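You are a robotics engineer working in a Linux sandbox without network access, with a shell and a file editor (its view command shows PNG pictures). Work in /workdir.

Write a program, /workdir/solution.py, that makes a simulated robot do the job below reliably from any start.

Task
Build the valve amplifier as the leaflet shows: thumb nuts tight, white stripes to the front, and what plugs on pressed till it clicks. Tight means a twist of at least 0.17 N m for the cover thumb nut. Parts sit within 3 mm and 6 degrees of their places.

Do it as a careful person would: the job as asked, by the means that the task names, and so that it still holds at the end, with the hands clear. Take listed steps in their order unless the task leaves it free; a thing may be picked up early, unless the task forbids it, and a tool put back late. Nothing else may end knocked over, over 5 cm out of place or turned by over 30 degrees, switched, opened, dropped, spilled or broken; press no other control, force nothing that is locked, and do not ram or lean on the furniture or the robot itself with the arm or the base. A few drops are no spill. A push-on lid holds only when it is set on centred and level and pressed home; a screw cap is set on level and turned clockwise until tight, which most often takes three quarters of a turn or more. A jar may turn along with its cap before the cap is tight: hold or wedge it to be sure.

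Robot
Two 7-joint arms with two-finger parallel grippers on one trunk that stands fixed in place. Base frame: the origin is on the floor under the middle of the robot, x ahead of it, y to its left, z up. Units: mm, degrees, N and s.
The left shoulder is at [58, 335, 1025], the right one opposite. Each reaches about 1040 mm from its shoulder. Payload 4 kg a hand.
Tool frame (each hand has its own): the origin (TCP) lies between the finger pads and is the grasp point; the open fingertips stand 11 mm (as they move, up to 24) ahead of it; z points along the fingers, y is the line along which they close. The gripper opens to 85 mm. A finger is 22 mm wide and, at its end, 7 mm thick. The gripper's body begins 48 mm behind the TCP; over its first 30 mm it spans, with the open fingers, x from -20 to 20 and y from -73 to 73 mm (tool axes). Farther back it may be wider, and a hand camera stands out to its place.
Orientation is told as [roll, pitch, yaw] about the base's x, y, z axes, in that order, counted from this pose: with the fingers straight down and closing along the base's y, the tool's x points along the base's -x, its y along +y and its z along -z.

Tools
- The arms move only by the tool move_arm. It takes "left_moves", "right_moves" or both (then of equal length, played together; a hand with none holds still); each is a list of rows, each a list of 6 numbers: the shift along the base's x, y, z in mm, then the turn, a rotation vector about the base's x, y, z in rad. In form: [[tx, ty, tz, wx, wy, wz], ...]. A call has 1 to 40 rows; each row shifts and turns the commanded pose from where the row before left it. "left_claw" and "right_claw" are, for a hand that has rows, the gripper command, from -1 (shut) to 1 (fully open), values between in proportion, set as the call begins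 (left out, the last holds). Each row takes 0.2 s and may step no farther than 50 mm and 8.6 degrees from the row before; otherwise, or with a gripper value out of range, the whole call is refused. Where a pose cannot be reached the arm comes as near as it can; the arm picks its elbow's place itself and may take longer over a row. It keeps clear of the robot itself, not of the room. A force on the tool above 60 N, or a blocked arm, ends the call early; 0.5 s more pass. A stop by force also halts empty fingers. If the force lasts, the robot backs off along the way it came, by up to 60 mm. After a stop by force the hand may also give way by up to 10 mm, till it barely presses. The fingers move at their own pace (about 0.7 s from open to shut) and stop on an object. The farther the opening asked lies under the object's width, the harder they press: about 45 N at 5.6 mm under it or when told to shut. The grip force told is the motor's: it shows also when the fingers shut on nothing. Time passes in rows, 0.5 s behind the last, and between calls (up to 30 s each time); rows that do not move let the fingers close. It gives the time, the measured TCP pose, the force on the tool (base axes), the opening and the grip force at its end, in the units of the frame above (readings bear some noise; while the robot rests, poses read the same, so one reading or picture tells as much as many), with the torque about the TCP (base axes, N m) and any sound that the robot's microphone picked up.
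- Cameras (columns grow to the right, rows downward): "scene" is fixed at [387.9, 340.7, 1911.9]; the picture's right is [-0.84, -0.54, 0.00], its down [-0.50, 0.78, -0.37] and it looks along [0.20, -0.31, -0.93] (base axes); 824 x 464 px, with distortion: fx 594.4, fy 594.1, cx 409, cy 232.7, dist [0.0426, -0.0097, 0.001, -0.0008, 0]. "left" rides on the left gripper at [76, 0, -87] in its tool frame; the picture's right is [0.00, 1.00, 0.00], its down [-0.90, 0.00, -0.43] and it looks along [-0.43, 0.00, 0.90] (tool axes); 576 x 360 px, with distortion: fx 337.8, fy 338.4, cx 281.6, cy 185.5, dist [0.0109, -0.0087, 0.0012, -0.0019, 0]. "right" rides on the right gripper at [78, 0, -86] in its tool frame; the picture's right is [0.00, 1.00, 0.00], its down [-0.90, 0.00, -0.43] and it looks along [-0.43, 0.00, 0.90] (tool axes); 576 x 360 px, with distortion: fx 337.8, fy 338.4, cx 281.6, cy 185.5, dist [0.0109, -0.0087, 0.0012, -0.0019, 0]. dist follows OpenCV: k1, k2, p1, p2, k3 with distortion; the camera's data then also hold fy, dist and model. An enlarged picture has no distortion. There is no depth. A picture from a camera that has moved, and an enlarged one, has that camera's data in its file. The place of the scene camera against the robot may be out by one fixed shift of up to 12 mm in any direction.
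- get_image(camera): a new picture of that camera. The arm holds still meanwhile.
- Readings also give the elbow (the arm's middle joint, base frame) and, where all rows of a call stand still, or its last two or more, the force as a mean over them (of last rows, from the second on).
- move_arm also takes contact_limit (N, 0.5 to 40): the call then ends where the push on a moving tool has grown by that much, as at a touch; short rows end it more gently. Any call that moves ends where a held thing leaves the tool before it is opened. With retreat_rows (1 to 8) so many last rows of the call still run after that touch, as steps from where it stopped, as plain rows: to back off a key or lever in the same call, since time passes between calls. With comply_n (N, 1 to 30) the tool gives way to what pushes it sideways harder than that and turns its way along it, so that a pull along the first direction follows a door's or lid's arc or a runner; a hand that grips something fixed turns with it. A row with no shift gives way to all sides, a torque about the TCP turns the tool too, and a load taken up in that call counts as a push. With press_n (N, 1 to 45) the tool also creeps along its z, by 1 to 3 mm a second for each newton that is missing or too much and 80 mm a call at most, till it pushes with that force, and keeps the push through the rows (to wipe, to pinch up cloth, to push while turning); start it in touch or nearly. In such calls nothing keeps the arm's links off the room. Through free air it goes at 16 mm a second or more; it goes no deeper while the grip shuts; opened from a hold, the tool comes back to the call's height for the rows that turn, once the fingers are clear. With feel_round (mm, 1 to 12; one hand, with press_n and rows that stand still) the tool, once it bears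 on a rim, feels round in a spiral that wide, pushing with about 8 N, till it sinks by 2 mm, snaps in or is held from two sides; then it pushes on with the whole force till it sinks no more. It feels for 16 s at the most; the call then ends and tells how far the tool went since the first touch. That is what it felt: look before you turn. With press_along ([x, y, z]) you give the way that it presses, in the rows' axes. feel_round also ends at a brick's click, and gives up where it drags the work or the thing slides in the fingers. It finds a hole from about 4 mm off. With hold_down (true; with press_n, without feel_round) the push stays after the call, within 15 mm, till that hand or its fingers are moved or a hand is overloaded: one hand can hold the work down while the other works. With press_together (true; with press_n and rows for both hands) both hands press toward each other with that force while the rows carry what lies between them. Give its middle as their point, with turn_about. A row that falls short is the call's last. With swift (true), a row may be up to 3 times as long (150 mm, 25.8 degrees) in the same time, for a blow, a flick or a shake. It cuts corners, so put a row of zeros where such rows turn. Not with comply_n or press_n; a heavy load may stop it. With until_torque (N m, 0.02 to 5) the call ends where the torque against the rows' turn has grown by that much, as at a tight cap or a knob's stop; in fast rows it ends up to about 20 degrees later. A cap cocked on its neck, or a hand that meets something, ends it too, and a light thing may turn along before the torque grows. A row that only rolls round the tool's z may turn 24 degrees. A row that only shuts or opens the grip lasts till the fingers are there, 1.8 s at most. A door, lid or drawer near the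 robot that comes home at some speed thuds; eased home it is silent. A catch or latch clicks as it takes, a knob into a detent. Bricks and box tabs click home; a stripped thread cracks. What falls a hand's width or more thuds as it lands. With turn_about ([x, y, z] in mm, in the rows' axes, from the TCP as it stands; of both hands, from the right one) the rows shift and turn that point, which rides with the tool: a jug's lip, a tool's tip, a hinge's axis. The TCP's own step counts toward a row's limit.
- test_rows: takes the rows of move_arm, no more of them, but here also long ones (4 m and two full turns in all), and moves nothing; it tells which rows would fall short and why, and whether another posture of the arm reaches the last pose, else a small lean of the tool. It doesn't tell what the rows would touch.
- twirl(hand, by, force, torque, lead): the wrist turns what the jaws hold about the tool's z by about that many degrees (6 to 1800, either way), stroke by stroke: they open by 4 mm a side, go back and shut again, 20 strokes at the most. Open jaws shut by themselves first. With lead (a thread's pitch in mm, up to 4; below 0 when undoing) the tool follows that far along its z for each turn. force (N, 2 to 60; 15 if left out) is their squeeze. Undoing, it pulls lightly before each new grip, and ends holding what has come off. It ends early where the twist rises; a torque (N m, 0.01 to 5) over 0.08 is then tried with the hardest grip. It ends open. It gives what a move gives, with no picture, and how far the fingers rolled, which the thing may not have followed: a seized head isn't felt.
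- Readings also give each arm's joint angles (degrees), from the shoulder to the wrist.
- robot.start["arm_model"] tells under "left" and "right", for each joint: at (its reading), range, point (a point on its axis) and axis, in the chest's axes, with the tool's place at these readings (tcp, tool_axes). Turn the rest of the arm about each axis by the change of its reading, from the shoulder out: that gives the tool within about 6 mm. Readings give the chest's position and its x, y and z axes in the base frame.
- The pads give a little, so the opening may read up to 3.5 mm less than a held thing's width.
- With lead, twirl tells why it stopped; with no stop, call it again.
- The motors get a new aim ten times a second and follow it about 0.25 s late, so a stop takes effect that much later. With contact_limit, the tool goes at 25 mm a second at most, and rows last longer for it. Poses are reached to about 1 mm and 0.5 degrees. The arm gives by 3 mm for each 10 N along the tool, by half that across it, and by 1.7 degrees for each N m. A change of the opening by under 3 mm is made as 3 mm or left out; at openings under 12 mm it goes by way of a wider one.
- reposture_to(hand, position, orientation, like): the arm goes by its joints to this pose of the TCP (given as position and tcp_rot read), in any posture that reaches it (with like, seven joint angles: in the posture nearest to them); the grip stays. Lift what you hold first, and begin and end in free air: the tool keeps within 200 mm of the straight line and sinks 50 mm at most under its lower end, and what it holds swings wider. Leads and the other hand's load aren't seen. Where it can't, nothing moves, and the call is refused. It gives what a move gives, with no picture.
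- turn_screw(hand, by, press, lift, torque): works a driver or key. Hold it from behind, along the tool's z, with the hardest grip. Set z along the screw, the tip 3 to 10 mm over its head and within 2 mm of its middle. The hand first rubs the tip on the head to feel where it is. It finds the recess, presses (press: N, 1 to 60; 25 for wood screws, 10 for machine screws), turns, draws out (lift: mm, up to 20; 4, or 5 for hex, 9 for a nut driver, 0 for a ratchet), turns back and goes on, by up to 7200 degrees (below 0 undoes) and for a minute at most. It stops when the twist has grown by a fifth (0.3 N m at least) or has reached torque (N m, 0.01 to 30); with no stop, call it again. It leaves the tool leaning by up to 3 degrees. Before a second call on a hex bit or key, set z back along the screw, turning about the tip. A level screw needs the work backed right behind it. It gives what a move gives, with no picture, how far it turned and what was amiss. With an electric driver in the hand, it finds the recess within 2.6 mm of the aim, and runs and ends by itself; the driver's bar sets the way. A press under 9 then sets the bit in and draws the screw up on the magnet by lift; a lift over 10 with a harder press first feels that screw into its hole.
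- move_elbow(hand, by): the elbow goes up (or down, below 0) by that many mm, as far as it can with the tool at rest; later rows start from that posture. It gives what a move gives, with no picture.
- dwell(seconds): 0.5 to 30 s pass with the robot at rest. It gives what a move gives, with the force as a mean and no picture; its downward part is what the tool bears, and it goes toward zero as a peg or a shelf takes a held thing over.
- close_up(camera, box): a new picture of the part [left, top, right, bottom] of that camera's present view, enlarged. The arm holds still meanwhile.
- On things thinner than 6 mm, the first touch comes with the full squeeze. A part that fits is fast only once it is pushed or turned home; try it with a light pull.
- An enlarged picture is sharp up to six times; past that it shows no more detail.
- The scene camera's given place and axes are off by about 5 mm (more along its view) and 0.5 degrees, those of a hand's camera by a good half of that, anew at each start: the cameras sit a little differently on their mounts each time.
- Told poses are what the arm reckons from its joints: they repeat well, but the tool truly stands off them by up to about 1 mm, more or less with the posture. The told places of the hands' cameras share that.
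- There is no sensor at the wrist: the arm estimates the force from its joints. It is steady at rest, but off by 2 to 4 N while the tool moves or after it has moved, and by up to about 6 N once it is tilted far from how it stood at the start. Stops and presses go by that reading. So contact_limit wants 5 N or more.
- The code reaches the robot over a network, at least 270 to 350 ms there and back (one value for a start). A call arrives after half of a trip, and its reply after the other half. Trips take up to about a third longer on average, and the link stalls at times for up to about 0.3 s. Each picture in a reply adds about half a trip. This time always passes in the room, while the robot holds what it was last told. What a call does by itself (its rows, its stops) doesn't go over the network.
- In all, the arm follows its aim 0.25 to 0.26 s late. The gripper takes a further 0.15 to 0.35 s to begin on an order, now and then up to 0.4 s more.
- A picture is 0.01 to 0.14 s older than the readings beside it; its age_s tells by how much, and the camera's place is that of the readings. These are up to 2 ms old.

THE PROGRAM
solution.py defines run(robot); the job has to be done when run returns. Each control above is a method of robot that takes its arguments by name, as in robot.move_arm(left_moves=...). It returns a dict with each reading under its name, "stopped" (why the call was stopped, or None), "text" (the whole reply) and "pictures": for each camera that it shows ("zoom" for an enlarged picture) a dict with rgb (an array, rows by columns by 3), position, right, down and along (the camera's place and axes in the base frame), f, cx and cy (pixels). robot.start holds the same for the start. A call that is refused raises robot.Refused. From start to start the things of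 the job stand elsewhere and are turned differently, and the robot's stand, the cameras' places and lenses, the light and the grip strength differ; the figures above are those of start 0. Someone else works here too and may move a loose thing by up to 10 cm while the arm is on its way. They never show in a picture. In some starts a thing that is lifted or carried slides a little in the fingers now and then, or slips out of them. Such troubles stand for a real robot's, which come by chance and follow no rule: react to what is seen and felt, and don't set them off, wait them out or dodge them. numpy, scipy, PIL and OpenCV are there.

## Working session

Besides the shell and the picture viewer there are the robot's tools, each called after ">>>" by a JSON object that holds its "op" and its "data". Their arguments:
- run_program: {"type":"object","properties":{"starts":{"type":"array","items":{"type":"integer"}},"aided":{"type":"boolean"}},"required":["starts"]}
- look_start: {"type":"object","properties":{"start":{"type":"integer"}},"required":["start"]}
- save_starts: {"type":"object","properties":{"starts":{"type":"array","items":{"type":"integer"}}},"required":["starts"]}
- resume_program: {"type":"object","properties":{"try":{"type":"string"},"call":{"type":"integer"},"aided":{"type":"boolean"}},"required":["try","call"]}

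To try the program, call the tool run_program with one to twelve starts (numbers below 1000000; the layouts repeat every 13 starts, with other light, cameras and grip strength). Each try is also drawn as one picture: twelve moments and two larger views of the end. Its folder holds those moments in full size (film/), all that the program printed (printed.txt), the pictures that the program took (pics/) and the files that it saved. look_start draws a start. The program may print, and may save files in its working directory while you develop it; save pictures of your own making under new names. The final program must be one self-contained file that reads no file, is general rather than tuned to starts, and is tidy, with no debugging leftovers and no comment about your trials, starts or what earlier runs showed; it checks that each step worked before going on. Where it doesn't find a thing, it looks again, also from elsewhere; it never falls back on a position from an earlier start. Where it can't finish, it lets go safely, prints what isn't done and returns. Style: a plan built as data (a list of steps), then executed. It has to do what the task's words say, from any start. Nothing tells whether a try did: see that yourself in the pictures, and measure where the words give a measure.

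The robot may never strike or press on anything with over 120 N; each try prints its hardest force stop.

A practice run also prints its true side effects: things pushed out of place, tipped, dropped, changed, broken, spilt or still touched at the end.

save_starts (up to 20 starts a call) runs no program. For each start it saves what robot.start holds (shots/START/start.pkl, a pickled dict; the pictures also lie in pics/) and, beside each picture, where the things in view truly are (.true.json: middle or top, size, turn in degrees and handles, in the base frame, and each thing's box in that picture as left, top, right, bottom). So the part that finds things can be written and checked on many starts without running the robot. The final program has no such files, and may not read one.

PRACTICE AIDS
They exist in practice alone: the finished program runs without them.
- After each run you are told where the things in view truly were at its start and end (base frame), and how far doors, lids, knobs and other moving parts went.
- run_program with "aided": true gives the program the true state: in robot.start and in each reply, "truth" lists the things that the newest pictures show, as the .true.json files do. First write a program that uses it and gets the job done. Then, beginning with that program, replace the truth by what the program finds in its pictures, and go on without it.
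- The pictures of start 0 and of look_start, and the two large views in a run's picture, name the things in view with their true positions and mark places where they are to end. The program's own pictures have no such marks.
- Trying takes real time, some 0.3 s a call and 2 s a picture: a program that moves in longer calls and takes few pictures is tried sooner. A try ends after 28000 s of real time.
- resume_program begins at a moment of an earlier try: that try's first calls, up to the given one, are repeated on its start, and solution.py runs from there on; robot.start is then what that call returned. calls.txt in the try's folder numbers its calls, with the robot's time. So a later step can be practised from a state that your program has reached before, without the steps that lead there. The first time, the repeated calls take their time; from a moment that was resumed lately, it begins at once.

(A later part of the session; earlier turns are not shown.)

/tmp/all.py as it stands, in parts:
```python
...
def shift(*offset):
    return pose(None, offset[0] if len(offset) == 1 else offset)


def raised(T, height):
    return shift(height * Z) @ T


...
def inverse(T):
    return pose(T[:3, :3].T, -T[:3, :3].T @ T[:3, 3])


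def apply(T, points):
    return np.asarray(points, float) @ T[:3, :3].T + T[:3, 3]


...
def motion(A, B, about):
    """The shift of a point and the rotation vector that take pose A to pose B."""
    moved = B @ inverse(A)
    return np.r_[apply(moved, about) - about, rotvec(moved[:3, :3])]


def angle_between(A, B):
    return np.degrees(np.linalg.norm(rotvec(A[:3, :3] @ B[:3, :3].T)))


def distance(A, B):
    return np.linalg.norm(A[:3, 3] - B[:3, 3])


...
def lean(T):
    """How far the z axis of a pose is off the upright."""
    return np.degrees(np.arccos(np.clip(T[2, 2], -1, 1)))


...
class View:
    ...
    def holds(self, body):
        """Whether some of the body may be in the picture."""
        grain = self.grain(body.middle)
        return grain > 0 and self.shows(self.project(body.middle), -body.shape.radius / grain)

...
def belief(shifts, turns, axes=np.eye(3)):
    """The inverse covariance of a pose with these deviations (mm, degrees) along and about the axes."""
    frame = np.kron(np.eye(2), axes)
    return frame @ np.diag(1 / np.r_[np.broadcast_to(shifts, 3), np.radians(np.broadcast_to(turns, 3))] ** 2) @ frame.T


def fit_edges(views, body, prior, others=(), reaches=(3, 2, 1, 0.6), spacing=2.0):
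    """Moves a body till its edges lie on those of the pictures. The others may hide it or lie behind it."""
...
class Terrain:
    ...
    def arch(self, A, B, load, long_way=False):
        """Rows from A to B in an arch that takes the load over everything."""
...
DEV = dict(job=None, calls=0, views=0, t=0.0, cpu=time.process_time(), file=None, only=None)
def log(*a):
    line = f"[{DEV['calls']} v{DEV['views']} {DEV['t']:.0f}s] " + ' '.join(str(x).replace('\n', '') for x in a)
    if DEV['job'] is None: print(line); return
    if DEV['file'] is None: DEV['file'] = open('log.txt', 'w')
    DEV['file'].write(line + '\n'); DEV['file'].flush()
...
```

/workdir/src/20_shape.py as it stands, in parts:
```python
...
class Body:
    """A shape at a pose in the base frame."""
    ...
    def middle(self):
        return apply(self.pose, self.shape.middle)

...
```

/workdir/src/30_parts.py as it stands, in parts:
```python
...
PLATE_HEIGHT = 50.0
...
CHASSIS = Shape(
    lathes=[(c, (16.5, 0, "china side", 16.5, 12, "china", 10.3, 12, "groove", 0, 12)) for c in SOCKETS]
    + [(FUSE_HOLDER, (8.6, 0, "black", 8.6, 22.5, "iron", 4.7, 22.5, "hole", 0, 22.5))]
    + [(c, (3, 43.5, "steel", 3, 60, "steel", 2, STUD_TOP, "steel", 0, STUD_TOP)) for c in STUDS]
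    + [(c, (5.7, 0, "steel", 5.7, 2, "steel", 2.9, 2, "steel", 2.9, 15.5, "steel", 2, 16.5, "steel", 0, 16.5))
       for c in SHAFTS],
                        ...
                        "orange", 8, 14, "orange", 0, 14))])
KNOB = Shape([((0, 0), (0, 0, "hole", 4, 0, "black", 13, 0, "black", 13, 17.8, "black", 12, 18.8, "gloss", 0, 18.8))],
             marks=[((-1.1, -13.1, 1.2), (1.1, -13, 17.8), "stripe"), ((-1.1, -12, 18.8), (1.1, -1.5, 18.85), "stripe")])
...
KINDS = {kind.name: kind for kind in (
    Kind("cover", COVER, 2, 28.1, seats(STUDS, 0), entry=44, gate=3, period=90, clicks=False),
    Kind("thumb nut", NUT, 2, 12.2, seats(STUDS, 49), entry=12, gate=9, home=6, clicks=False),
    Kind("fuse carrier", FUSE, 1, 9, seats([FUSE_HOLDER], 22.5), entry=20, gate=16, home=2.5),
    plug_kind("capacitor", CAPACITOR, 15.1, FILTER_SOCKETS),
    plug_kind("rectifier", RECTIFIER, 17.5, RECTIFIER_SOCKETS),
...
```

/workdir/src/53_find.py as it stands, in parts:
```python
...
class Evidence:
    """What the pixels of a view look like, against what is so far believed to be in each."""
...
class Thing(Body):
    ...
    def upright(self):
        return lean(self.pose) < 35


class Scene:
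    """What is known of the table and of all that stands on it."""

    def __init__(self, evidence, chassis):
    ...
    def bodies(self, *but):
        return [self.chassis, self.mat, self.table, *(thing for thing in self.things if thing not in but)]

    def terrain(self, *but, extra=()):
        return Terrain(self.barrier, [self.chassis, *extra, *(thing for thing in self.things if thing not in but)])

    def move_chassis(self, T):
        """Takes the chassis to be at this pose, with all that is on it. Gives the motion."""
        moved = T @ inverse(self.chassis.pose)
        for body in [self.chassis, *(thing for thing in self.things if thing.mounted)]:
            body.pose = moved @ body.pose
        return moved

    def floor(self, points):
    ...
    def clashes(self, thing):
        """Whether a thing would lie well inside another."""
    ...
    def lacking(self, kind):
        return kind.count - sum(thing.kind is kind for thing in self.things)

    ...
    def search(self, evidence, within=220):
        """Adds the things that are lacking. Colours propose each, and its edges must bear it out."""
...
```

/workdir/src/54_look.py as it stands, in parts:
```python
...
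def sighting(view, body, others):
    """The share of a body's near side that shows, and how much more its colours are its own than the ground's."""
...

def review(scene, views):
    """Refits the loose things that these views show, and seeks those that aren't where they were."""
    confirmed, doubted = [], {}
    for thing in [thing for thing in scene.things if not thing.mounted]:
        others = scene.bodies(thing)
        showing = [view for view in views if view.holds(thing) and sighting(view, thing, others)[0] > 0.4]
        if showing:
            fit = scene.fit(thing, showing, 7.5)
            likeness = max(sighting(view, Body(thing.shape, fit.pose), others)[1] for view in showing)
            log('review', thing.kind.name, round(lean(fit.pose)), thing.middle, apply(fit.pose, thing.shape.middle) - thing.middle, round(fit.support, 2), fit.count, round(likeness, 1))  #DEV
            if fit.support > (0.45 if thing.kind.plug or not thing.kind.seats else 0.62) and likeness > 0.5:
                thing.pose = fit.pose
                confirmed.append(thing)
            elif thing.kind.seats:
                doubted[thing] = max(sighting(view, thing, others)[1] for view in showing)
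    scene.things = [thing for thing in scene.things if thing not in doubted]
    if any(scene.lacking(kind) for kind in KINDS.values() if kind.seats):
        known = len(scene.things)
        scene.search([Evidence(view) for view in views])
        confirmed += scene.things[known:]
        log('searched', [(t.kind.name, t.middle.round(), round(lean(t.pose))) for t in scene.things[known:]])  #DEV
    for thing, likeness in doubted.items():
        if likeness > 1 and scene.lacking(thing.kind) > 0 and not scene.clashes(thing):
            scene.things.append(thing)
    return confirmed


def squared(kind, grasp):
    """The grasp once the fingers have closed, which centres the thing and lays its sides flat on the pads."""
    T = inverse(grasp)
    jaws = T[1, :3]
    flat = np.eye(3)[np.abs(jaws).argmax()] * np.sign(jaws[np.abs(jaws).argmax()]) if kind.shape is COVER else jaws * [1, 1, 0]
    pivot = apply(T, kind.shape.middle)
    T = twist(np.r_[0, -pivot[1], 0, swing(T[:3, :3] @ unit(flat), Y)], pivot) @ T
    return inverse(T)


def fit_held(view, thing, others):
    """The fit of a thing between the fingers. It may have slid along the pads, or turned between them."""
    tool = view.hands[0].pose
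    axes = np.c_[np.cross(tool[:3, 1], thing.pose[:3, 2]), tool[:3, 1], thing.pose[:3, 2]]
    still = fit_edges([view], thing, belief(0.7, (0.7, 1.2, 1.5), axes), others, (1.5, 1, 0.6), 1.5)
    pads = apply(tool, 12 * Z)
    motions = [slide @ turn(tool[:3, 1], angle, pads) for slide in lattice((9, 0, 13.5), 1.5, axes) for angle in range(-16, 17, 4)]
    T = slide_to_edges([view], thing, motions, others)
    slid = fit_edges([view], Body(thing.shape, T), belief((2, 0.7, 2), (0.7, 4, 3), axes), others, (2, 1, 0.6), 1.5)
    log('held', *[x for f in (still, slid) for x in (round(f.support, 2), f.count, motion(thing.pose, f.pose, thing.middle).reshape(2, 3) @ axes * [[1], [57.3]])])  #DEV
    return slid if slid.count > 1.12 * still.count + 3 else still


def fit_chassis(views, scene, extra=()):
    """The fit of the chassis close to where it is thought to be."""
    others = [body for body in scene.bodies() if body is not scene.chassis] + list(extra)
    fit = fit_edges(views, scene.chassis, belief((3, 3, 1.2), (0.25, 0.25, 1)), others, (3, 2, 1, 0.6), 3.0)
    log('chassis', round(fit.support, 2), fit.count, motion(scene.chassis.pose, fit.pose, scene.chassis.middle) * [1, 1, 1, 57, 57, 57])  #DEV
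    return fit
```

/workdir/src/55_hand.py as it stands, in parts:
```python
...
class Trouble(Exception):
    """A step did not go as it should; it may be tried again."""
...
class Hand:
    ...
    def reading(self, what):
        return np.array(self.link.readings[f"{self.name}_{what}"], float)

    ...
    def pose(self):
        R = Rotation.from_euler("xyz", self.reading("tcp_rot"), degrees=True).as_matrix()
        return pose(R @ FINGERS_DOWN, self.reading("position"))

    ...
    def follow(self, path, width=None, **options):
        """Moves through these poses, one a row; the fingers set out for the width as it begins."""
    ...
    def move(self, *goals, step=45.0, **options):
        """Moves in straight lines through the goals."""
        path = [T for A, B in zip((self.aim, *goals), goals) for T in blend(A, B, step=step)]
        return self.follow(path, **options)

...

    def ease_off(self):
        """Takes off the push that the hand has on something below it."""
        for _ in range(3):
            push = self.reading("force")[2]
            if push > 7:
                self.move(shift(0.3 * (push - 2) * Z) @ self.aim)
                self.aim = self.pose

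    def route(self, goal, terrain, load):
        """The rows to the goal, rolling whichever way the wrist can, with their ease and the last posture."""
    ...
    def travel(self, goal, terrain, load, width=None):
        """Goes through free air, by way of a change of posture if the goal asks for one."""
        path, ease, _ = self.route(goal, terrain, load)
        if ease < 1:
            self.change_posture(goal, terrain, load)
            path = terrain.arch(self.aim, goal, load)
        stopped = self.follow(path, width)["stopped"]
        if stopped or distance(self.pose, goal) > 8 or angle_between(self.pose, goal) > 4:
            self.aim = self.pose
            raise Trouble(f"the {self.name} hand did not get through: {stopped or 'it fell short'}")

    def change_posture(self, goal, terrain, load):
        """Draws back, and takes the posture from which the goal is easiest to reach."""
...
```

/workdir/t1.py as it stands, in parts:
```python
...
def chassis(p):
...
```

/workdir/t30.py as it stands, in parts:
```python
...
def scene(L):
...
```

View /workdir/view/vv1.png

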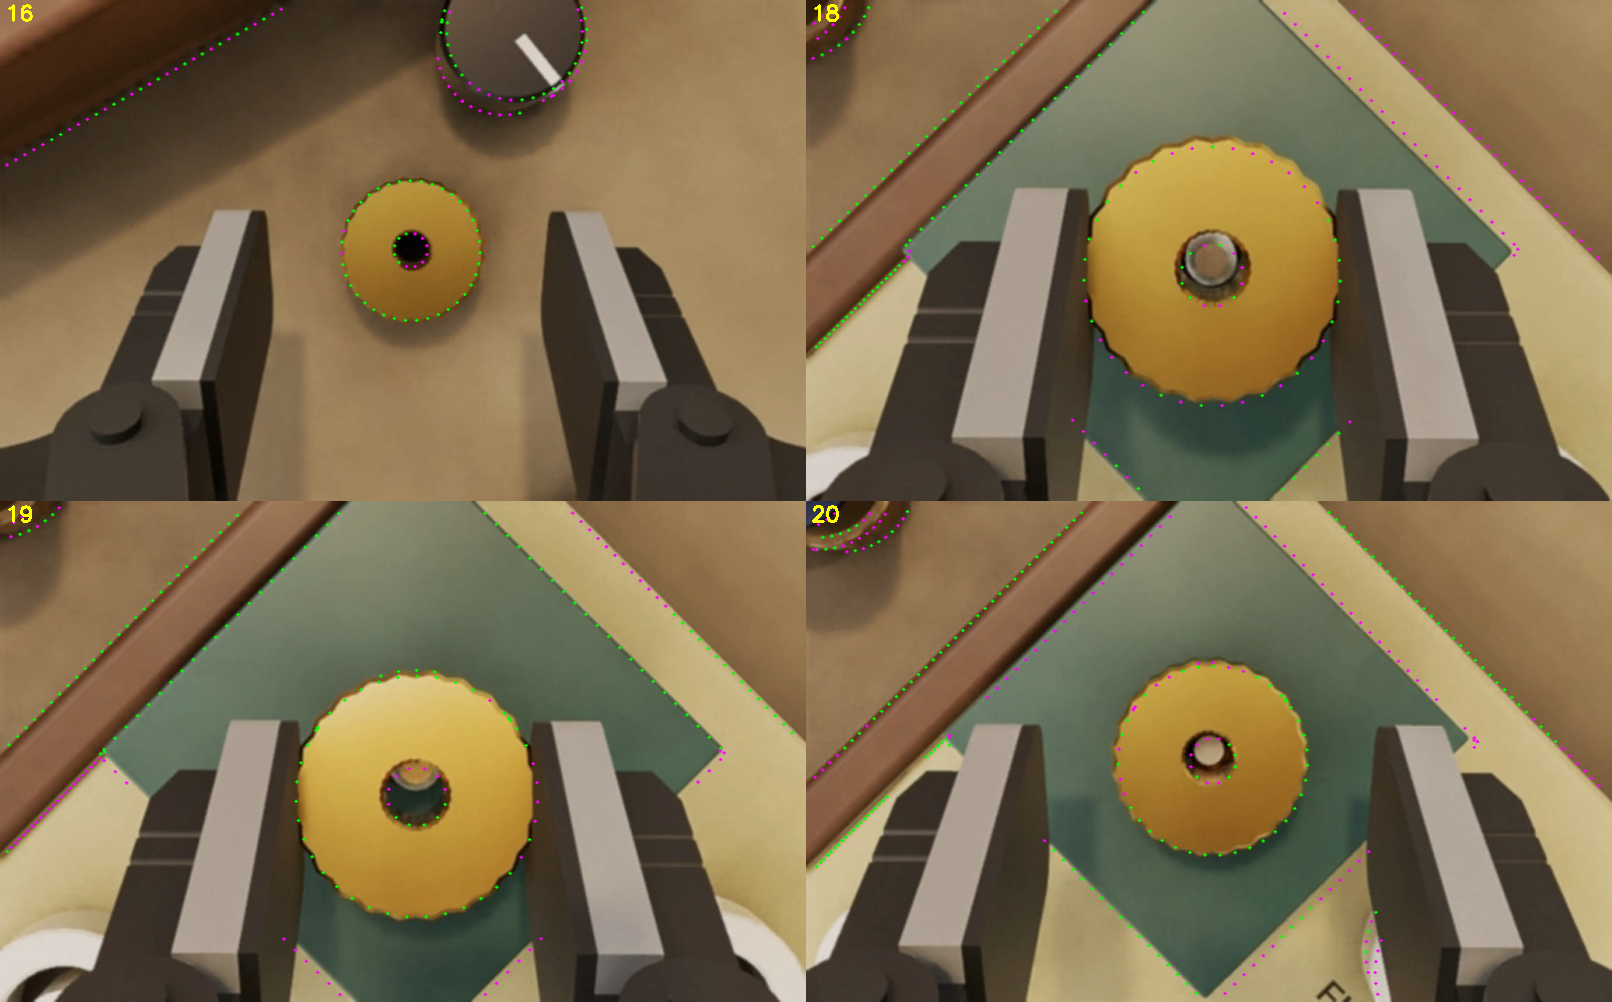

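View /workdir/view/vv.png

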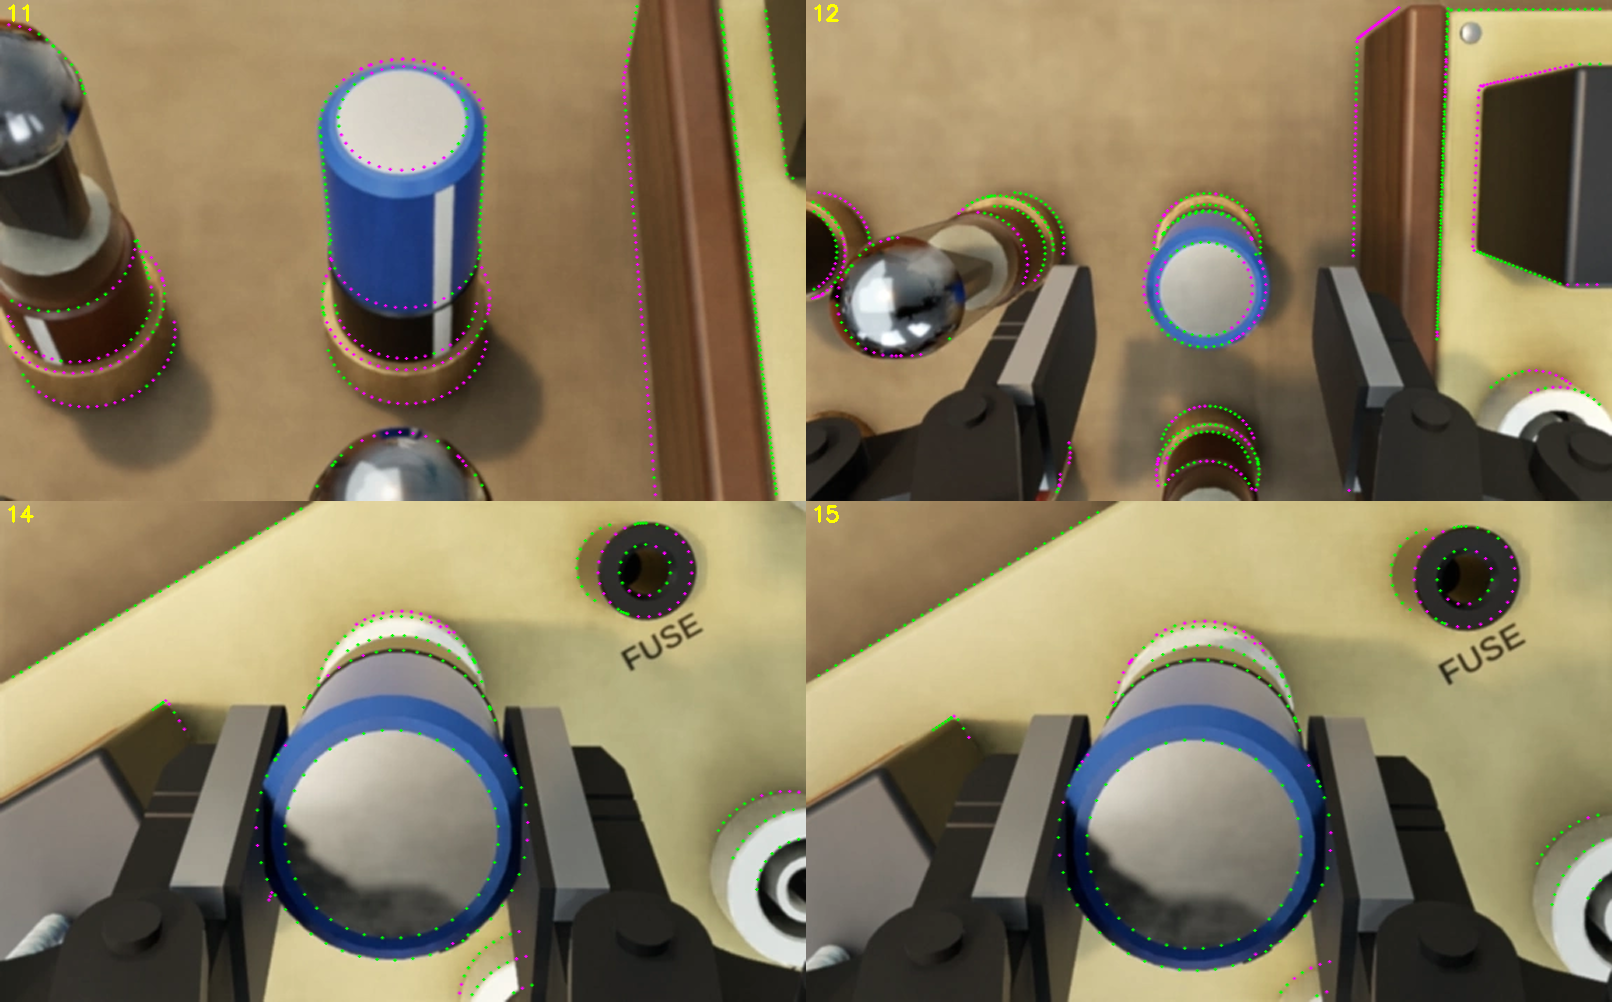

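```bash
cd /workdir; python3 - <<'EOF'
import re
def sub(path, old, new, count=1):
    s=open(path).read()
    assert s.count(old)>=1, (path, old)
    if count==1: assert s.count(old)==1, ('many', path, old)
    open(path,'w').write(s.replace(old,new))
# knob: one edge between side and top
sub('src/30_parts.py','13, 17.8, "black", 12, 18.8, "gloss", 0, 18.8','13, 17.8, "gloss", 12, 18.8, "gloss", 0, 18.8')
# hand
sub('src/55_hand.py','''    def ease_off(self):
        """Takes off the push that the hand has on something below it."""
        for _ in range(3):
            push = self.reading("force")[2]
            if push > 7:
                self.move(shift(0.3 * (push - 2) * Z) @ self.aim)
                self.aim = self.pose
''','''    def push(self, force, **options):
        """Presses down with this force, which stays on."""
        return self.follow([self.aim] * 3, press_n=force, press_along=[0, 0, -1], **options)

    def ease_off(self):
        """Takes off most of the push that the hand has on something below it."""
        if self.reading("force")[2] > 11:
            self.push(6)

    def rise(self, height):
        """Goes straight up into free air. A push that was still on leaves it short at first."""
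        goal = raised(self.aim, height)
        stopped = self.move(goal, step=20)["stopped"]
        if not stopped and self.off(goal, 3):
            self.aim = self.pose
            self.move(goal, step=20)
        return not stopped

    def off(self, goal, slack):
        return distance(self.pose, goal) > slack or angle_between(self.pose, goal) > 0.6 * slack
''')
sub('src/55_hand.py','''        path, ease, _ = self.route(goal, terrain, load)
        if ease < 1:
            self.change_posture(goal, terrain, load)
            path = terrain.arch(self.aim, goal, load)
        stopped = self.follow(path, width)["stopped"]
        if stopped or distance(self.pose, goal) > 8 or angle_between(self.pose, goal) > 4:
            self.aim = self.pose
            raise Trouble(f"the {self.name} hand did not get through: {stopped or 'it fell short'}")
''','''        for slack in (3.5, 7):
            path, ease, _ = self.route(goal, terrain, load)
            if ease < 1:
                self.change_posture(goal, terrain, load)
                path = terrain.arch(self.aim, goal, load)
            stopped = self.follow(path, width)["stopped"]
            if stopped:
                raise Trouble(f"the {self.name} hand did not get through: {stopped}")
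            if not self.off(goal, slack):
                return
            self.aim = self.pose
        raise Trouble(f"the {self.name} hand fell short")
''')
# look
s=open('src/54_look.py').read()
a=s.index('def review('); b=s.index('def squared(')
s=s[:a]+'''def review(scene, views, target=None):
    """Refits the loose things that these views show well, and seeks those that are lacking. Gives those seen."""
    confirmed, doubted = [], {}
    for thing in [thing for thing in scene.things if not thing.mounted]:
        others, sought = scene.bodies(thing), thing is target
        sights = {view: sighting(view, thing, others) for view in views if view.holds(thing)}
        showing = [view for view in sights if sights[view][0] > (0.2 if sought else 0.7)]
        if showing:
            fit, in_place = scene.fit(thing, showing, 7.5 if sought else 3), max(sights[view][1] for view in showing)
            likeness = max(sighting(view, Body(thing.shape, fit.pose), others)[1] for view in showing)
            log('review', sought, thing.kind.name, round(lean(fit.pose)), thing.middle, apply(fit.pose, thing.shape.middle) - thing.middle, round(fit.support, 2), fit.count, round(likeness, 1), round(in_place, 1))  #DEV
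            expected = sought and distance(fit.pose, thing.pose) < 3 and likeness > 1
            if fit.support > (0.45 if expected else 0.62) and likeness > 0.5:
                thing.pose = fit.pose
                confirmed.append(thing)
            elif thing.kind.seats and (sought or in_place < -0.5):
                doubted[thing] = in_place
    scene.things = [thing for thing in scene.things if thing not in doubted]
    found = []
    if any(scene.lacking(kind) for kind in KINDS.values() if kind.seats):
        known = len(scene.things)
        scene.search([Evidence(view) for view in views])
        found = scene.things[known:]
        log('searched', [(t.kind.name, t.middle.round(), round(lean(t.pose))) for t in found])  #DEV
    for thing, likeness in doubted.items():
        again = next((new for new in found if new.kind is thing.kind and new in scene.things and thing.lies_like(new)), None)
        if again:
            thing.pose = shift(again.middle - thing.middle) @ thing.pose
            scene.things[scene.things.index(again)] = thing
            confirmed.append(thing)
        elif likeness > 1 and thing is not target and scene.lacking(thing.kind) > 0 and not scene.clashes(thing):
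            scene.things.append(thing)
    return confirmed + found


'''+s[b:]
s=s.replace('return slid if slid.count > 1.12 * still.count + 3 else still','return slid if slid.count > 1.1 * still.count + 3 and slid.support > still.support + 0.06 else still')
a=s.index('def fit_chassis(')
s=s[:a]+'''def follow_chassis(view, scene, extra=()):
    """Refits the chassis close to where it is thought to be. Tells whether the view leaves no doubt that it is there."""
    others = [body for body in scene.bodies() if body is not scene.chassis] + list(extra)
    level = raised(scene.chassis.pose, scene.ground.max() + PLATE_HEIGHT - scene.chassis.pose[2, 3])
    fit = fit_edges([view], Body(CHASSIS, level), belief((3, 3, 0.8), (0.01, 0.01, 0.7)), others, (4, 2, 1, 0.6), 3.0)
    log('chassis', round(fit.support, 2), fit.count, motion(scene.chassis.pose, fit.pose, scene.chassis.middle) * [1, 1, 1, 57, 57, 57])  #DEV
    if fit.support > 0.45 and fit.count > 30:
        scene.move_chassis(fit.pose)
    return fit.support > 0.35
'''
open('src/54_look.py','w').write(s)
sub('src/53_find.py','''        return lean(self.pose) < 35

''','''        return lean(self.pose) < 35

    def lies_like(self, other):
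        return np.linalg.norm(self.middle - other.middle) < 4 and self.pose[:3, 2] @ other.pose[:3, 2] > 0.99

''')
sub('src/53_find.py','''        """Takes the chassis to be at this pose, with all that is on it. Gives the motion."""
        moved = T @ inverse(self.chassis.pose)
        for body in [self.chassis, *(thing for thing in self.things if thing.mounted)]:
            body.pose = moved @ body.pose
        return moved
''','''        """Takes the chassis to be at this pose, with all that is on it."""
        moved = T @ inverse(self.chassis.pose)
        for body in [self.chassis, *(thing for thing in self.things if thing.mounted)]:
            body.pose = moved @ body.pose
''')
EOF
sed -n 120,230p src/20_shape.py | grep -n "class Body" -A32
```

```text
88:class Body:
89-    """A shape at a pose in the base frame."""
90-    shape: Shape
91-    pose: np.ndarray
92-
93-    @property
94-    def middle(self):
95-        return apply(self.pose, self.shape.middle)
96-
97-    def gap(self, points):
98-        return self.shape.gap(apply(inverse(self.pose), points))
99-
100-
101-def trace(bodies, eye, rays):
102-    """For each ray: the distance to the first body met, its material and its number (-1 for none)."""
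103-    depth, material, owner = np.full(len(rays), np.inf), np.full(len(rays), -1), np.full(len(rays), -1)
104-    for number, body in enumerate(bodies):
105-        to_middle = body.middle - eye
106-        near = np.flatnonzero(to_middle @ to_middle - (rays @ to_middle) ** 2 < body.shape.radius ** 2)
107-        if len(near):
108-            t, m = body.shape.trace(apply(inverse(body.pose), eye), rays[near] @ body.pose[:3, :3])
109-            closer = t < depth[near]
110-            depth[near[closer]], material[near[closer]], owner[near[closer]] = t[closer], m[closer], number
111-    return depth, material, owner
```

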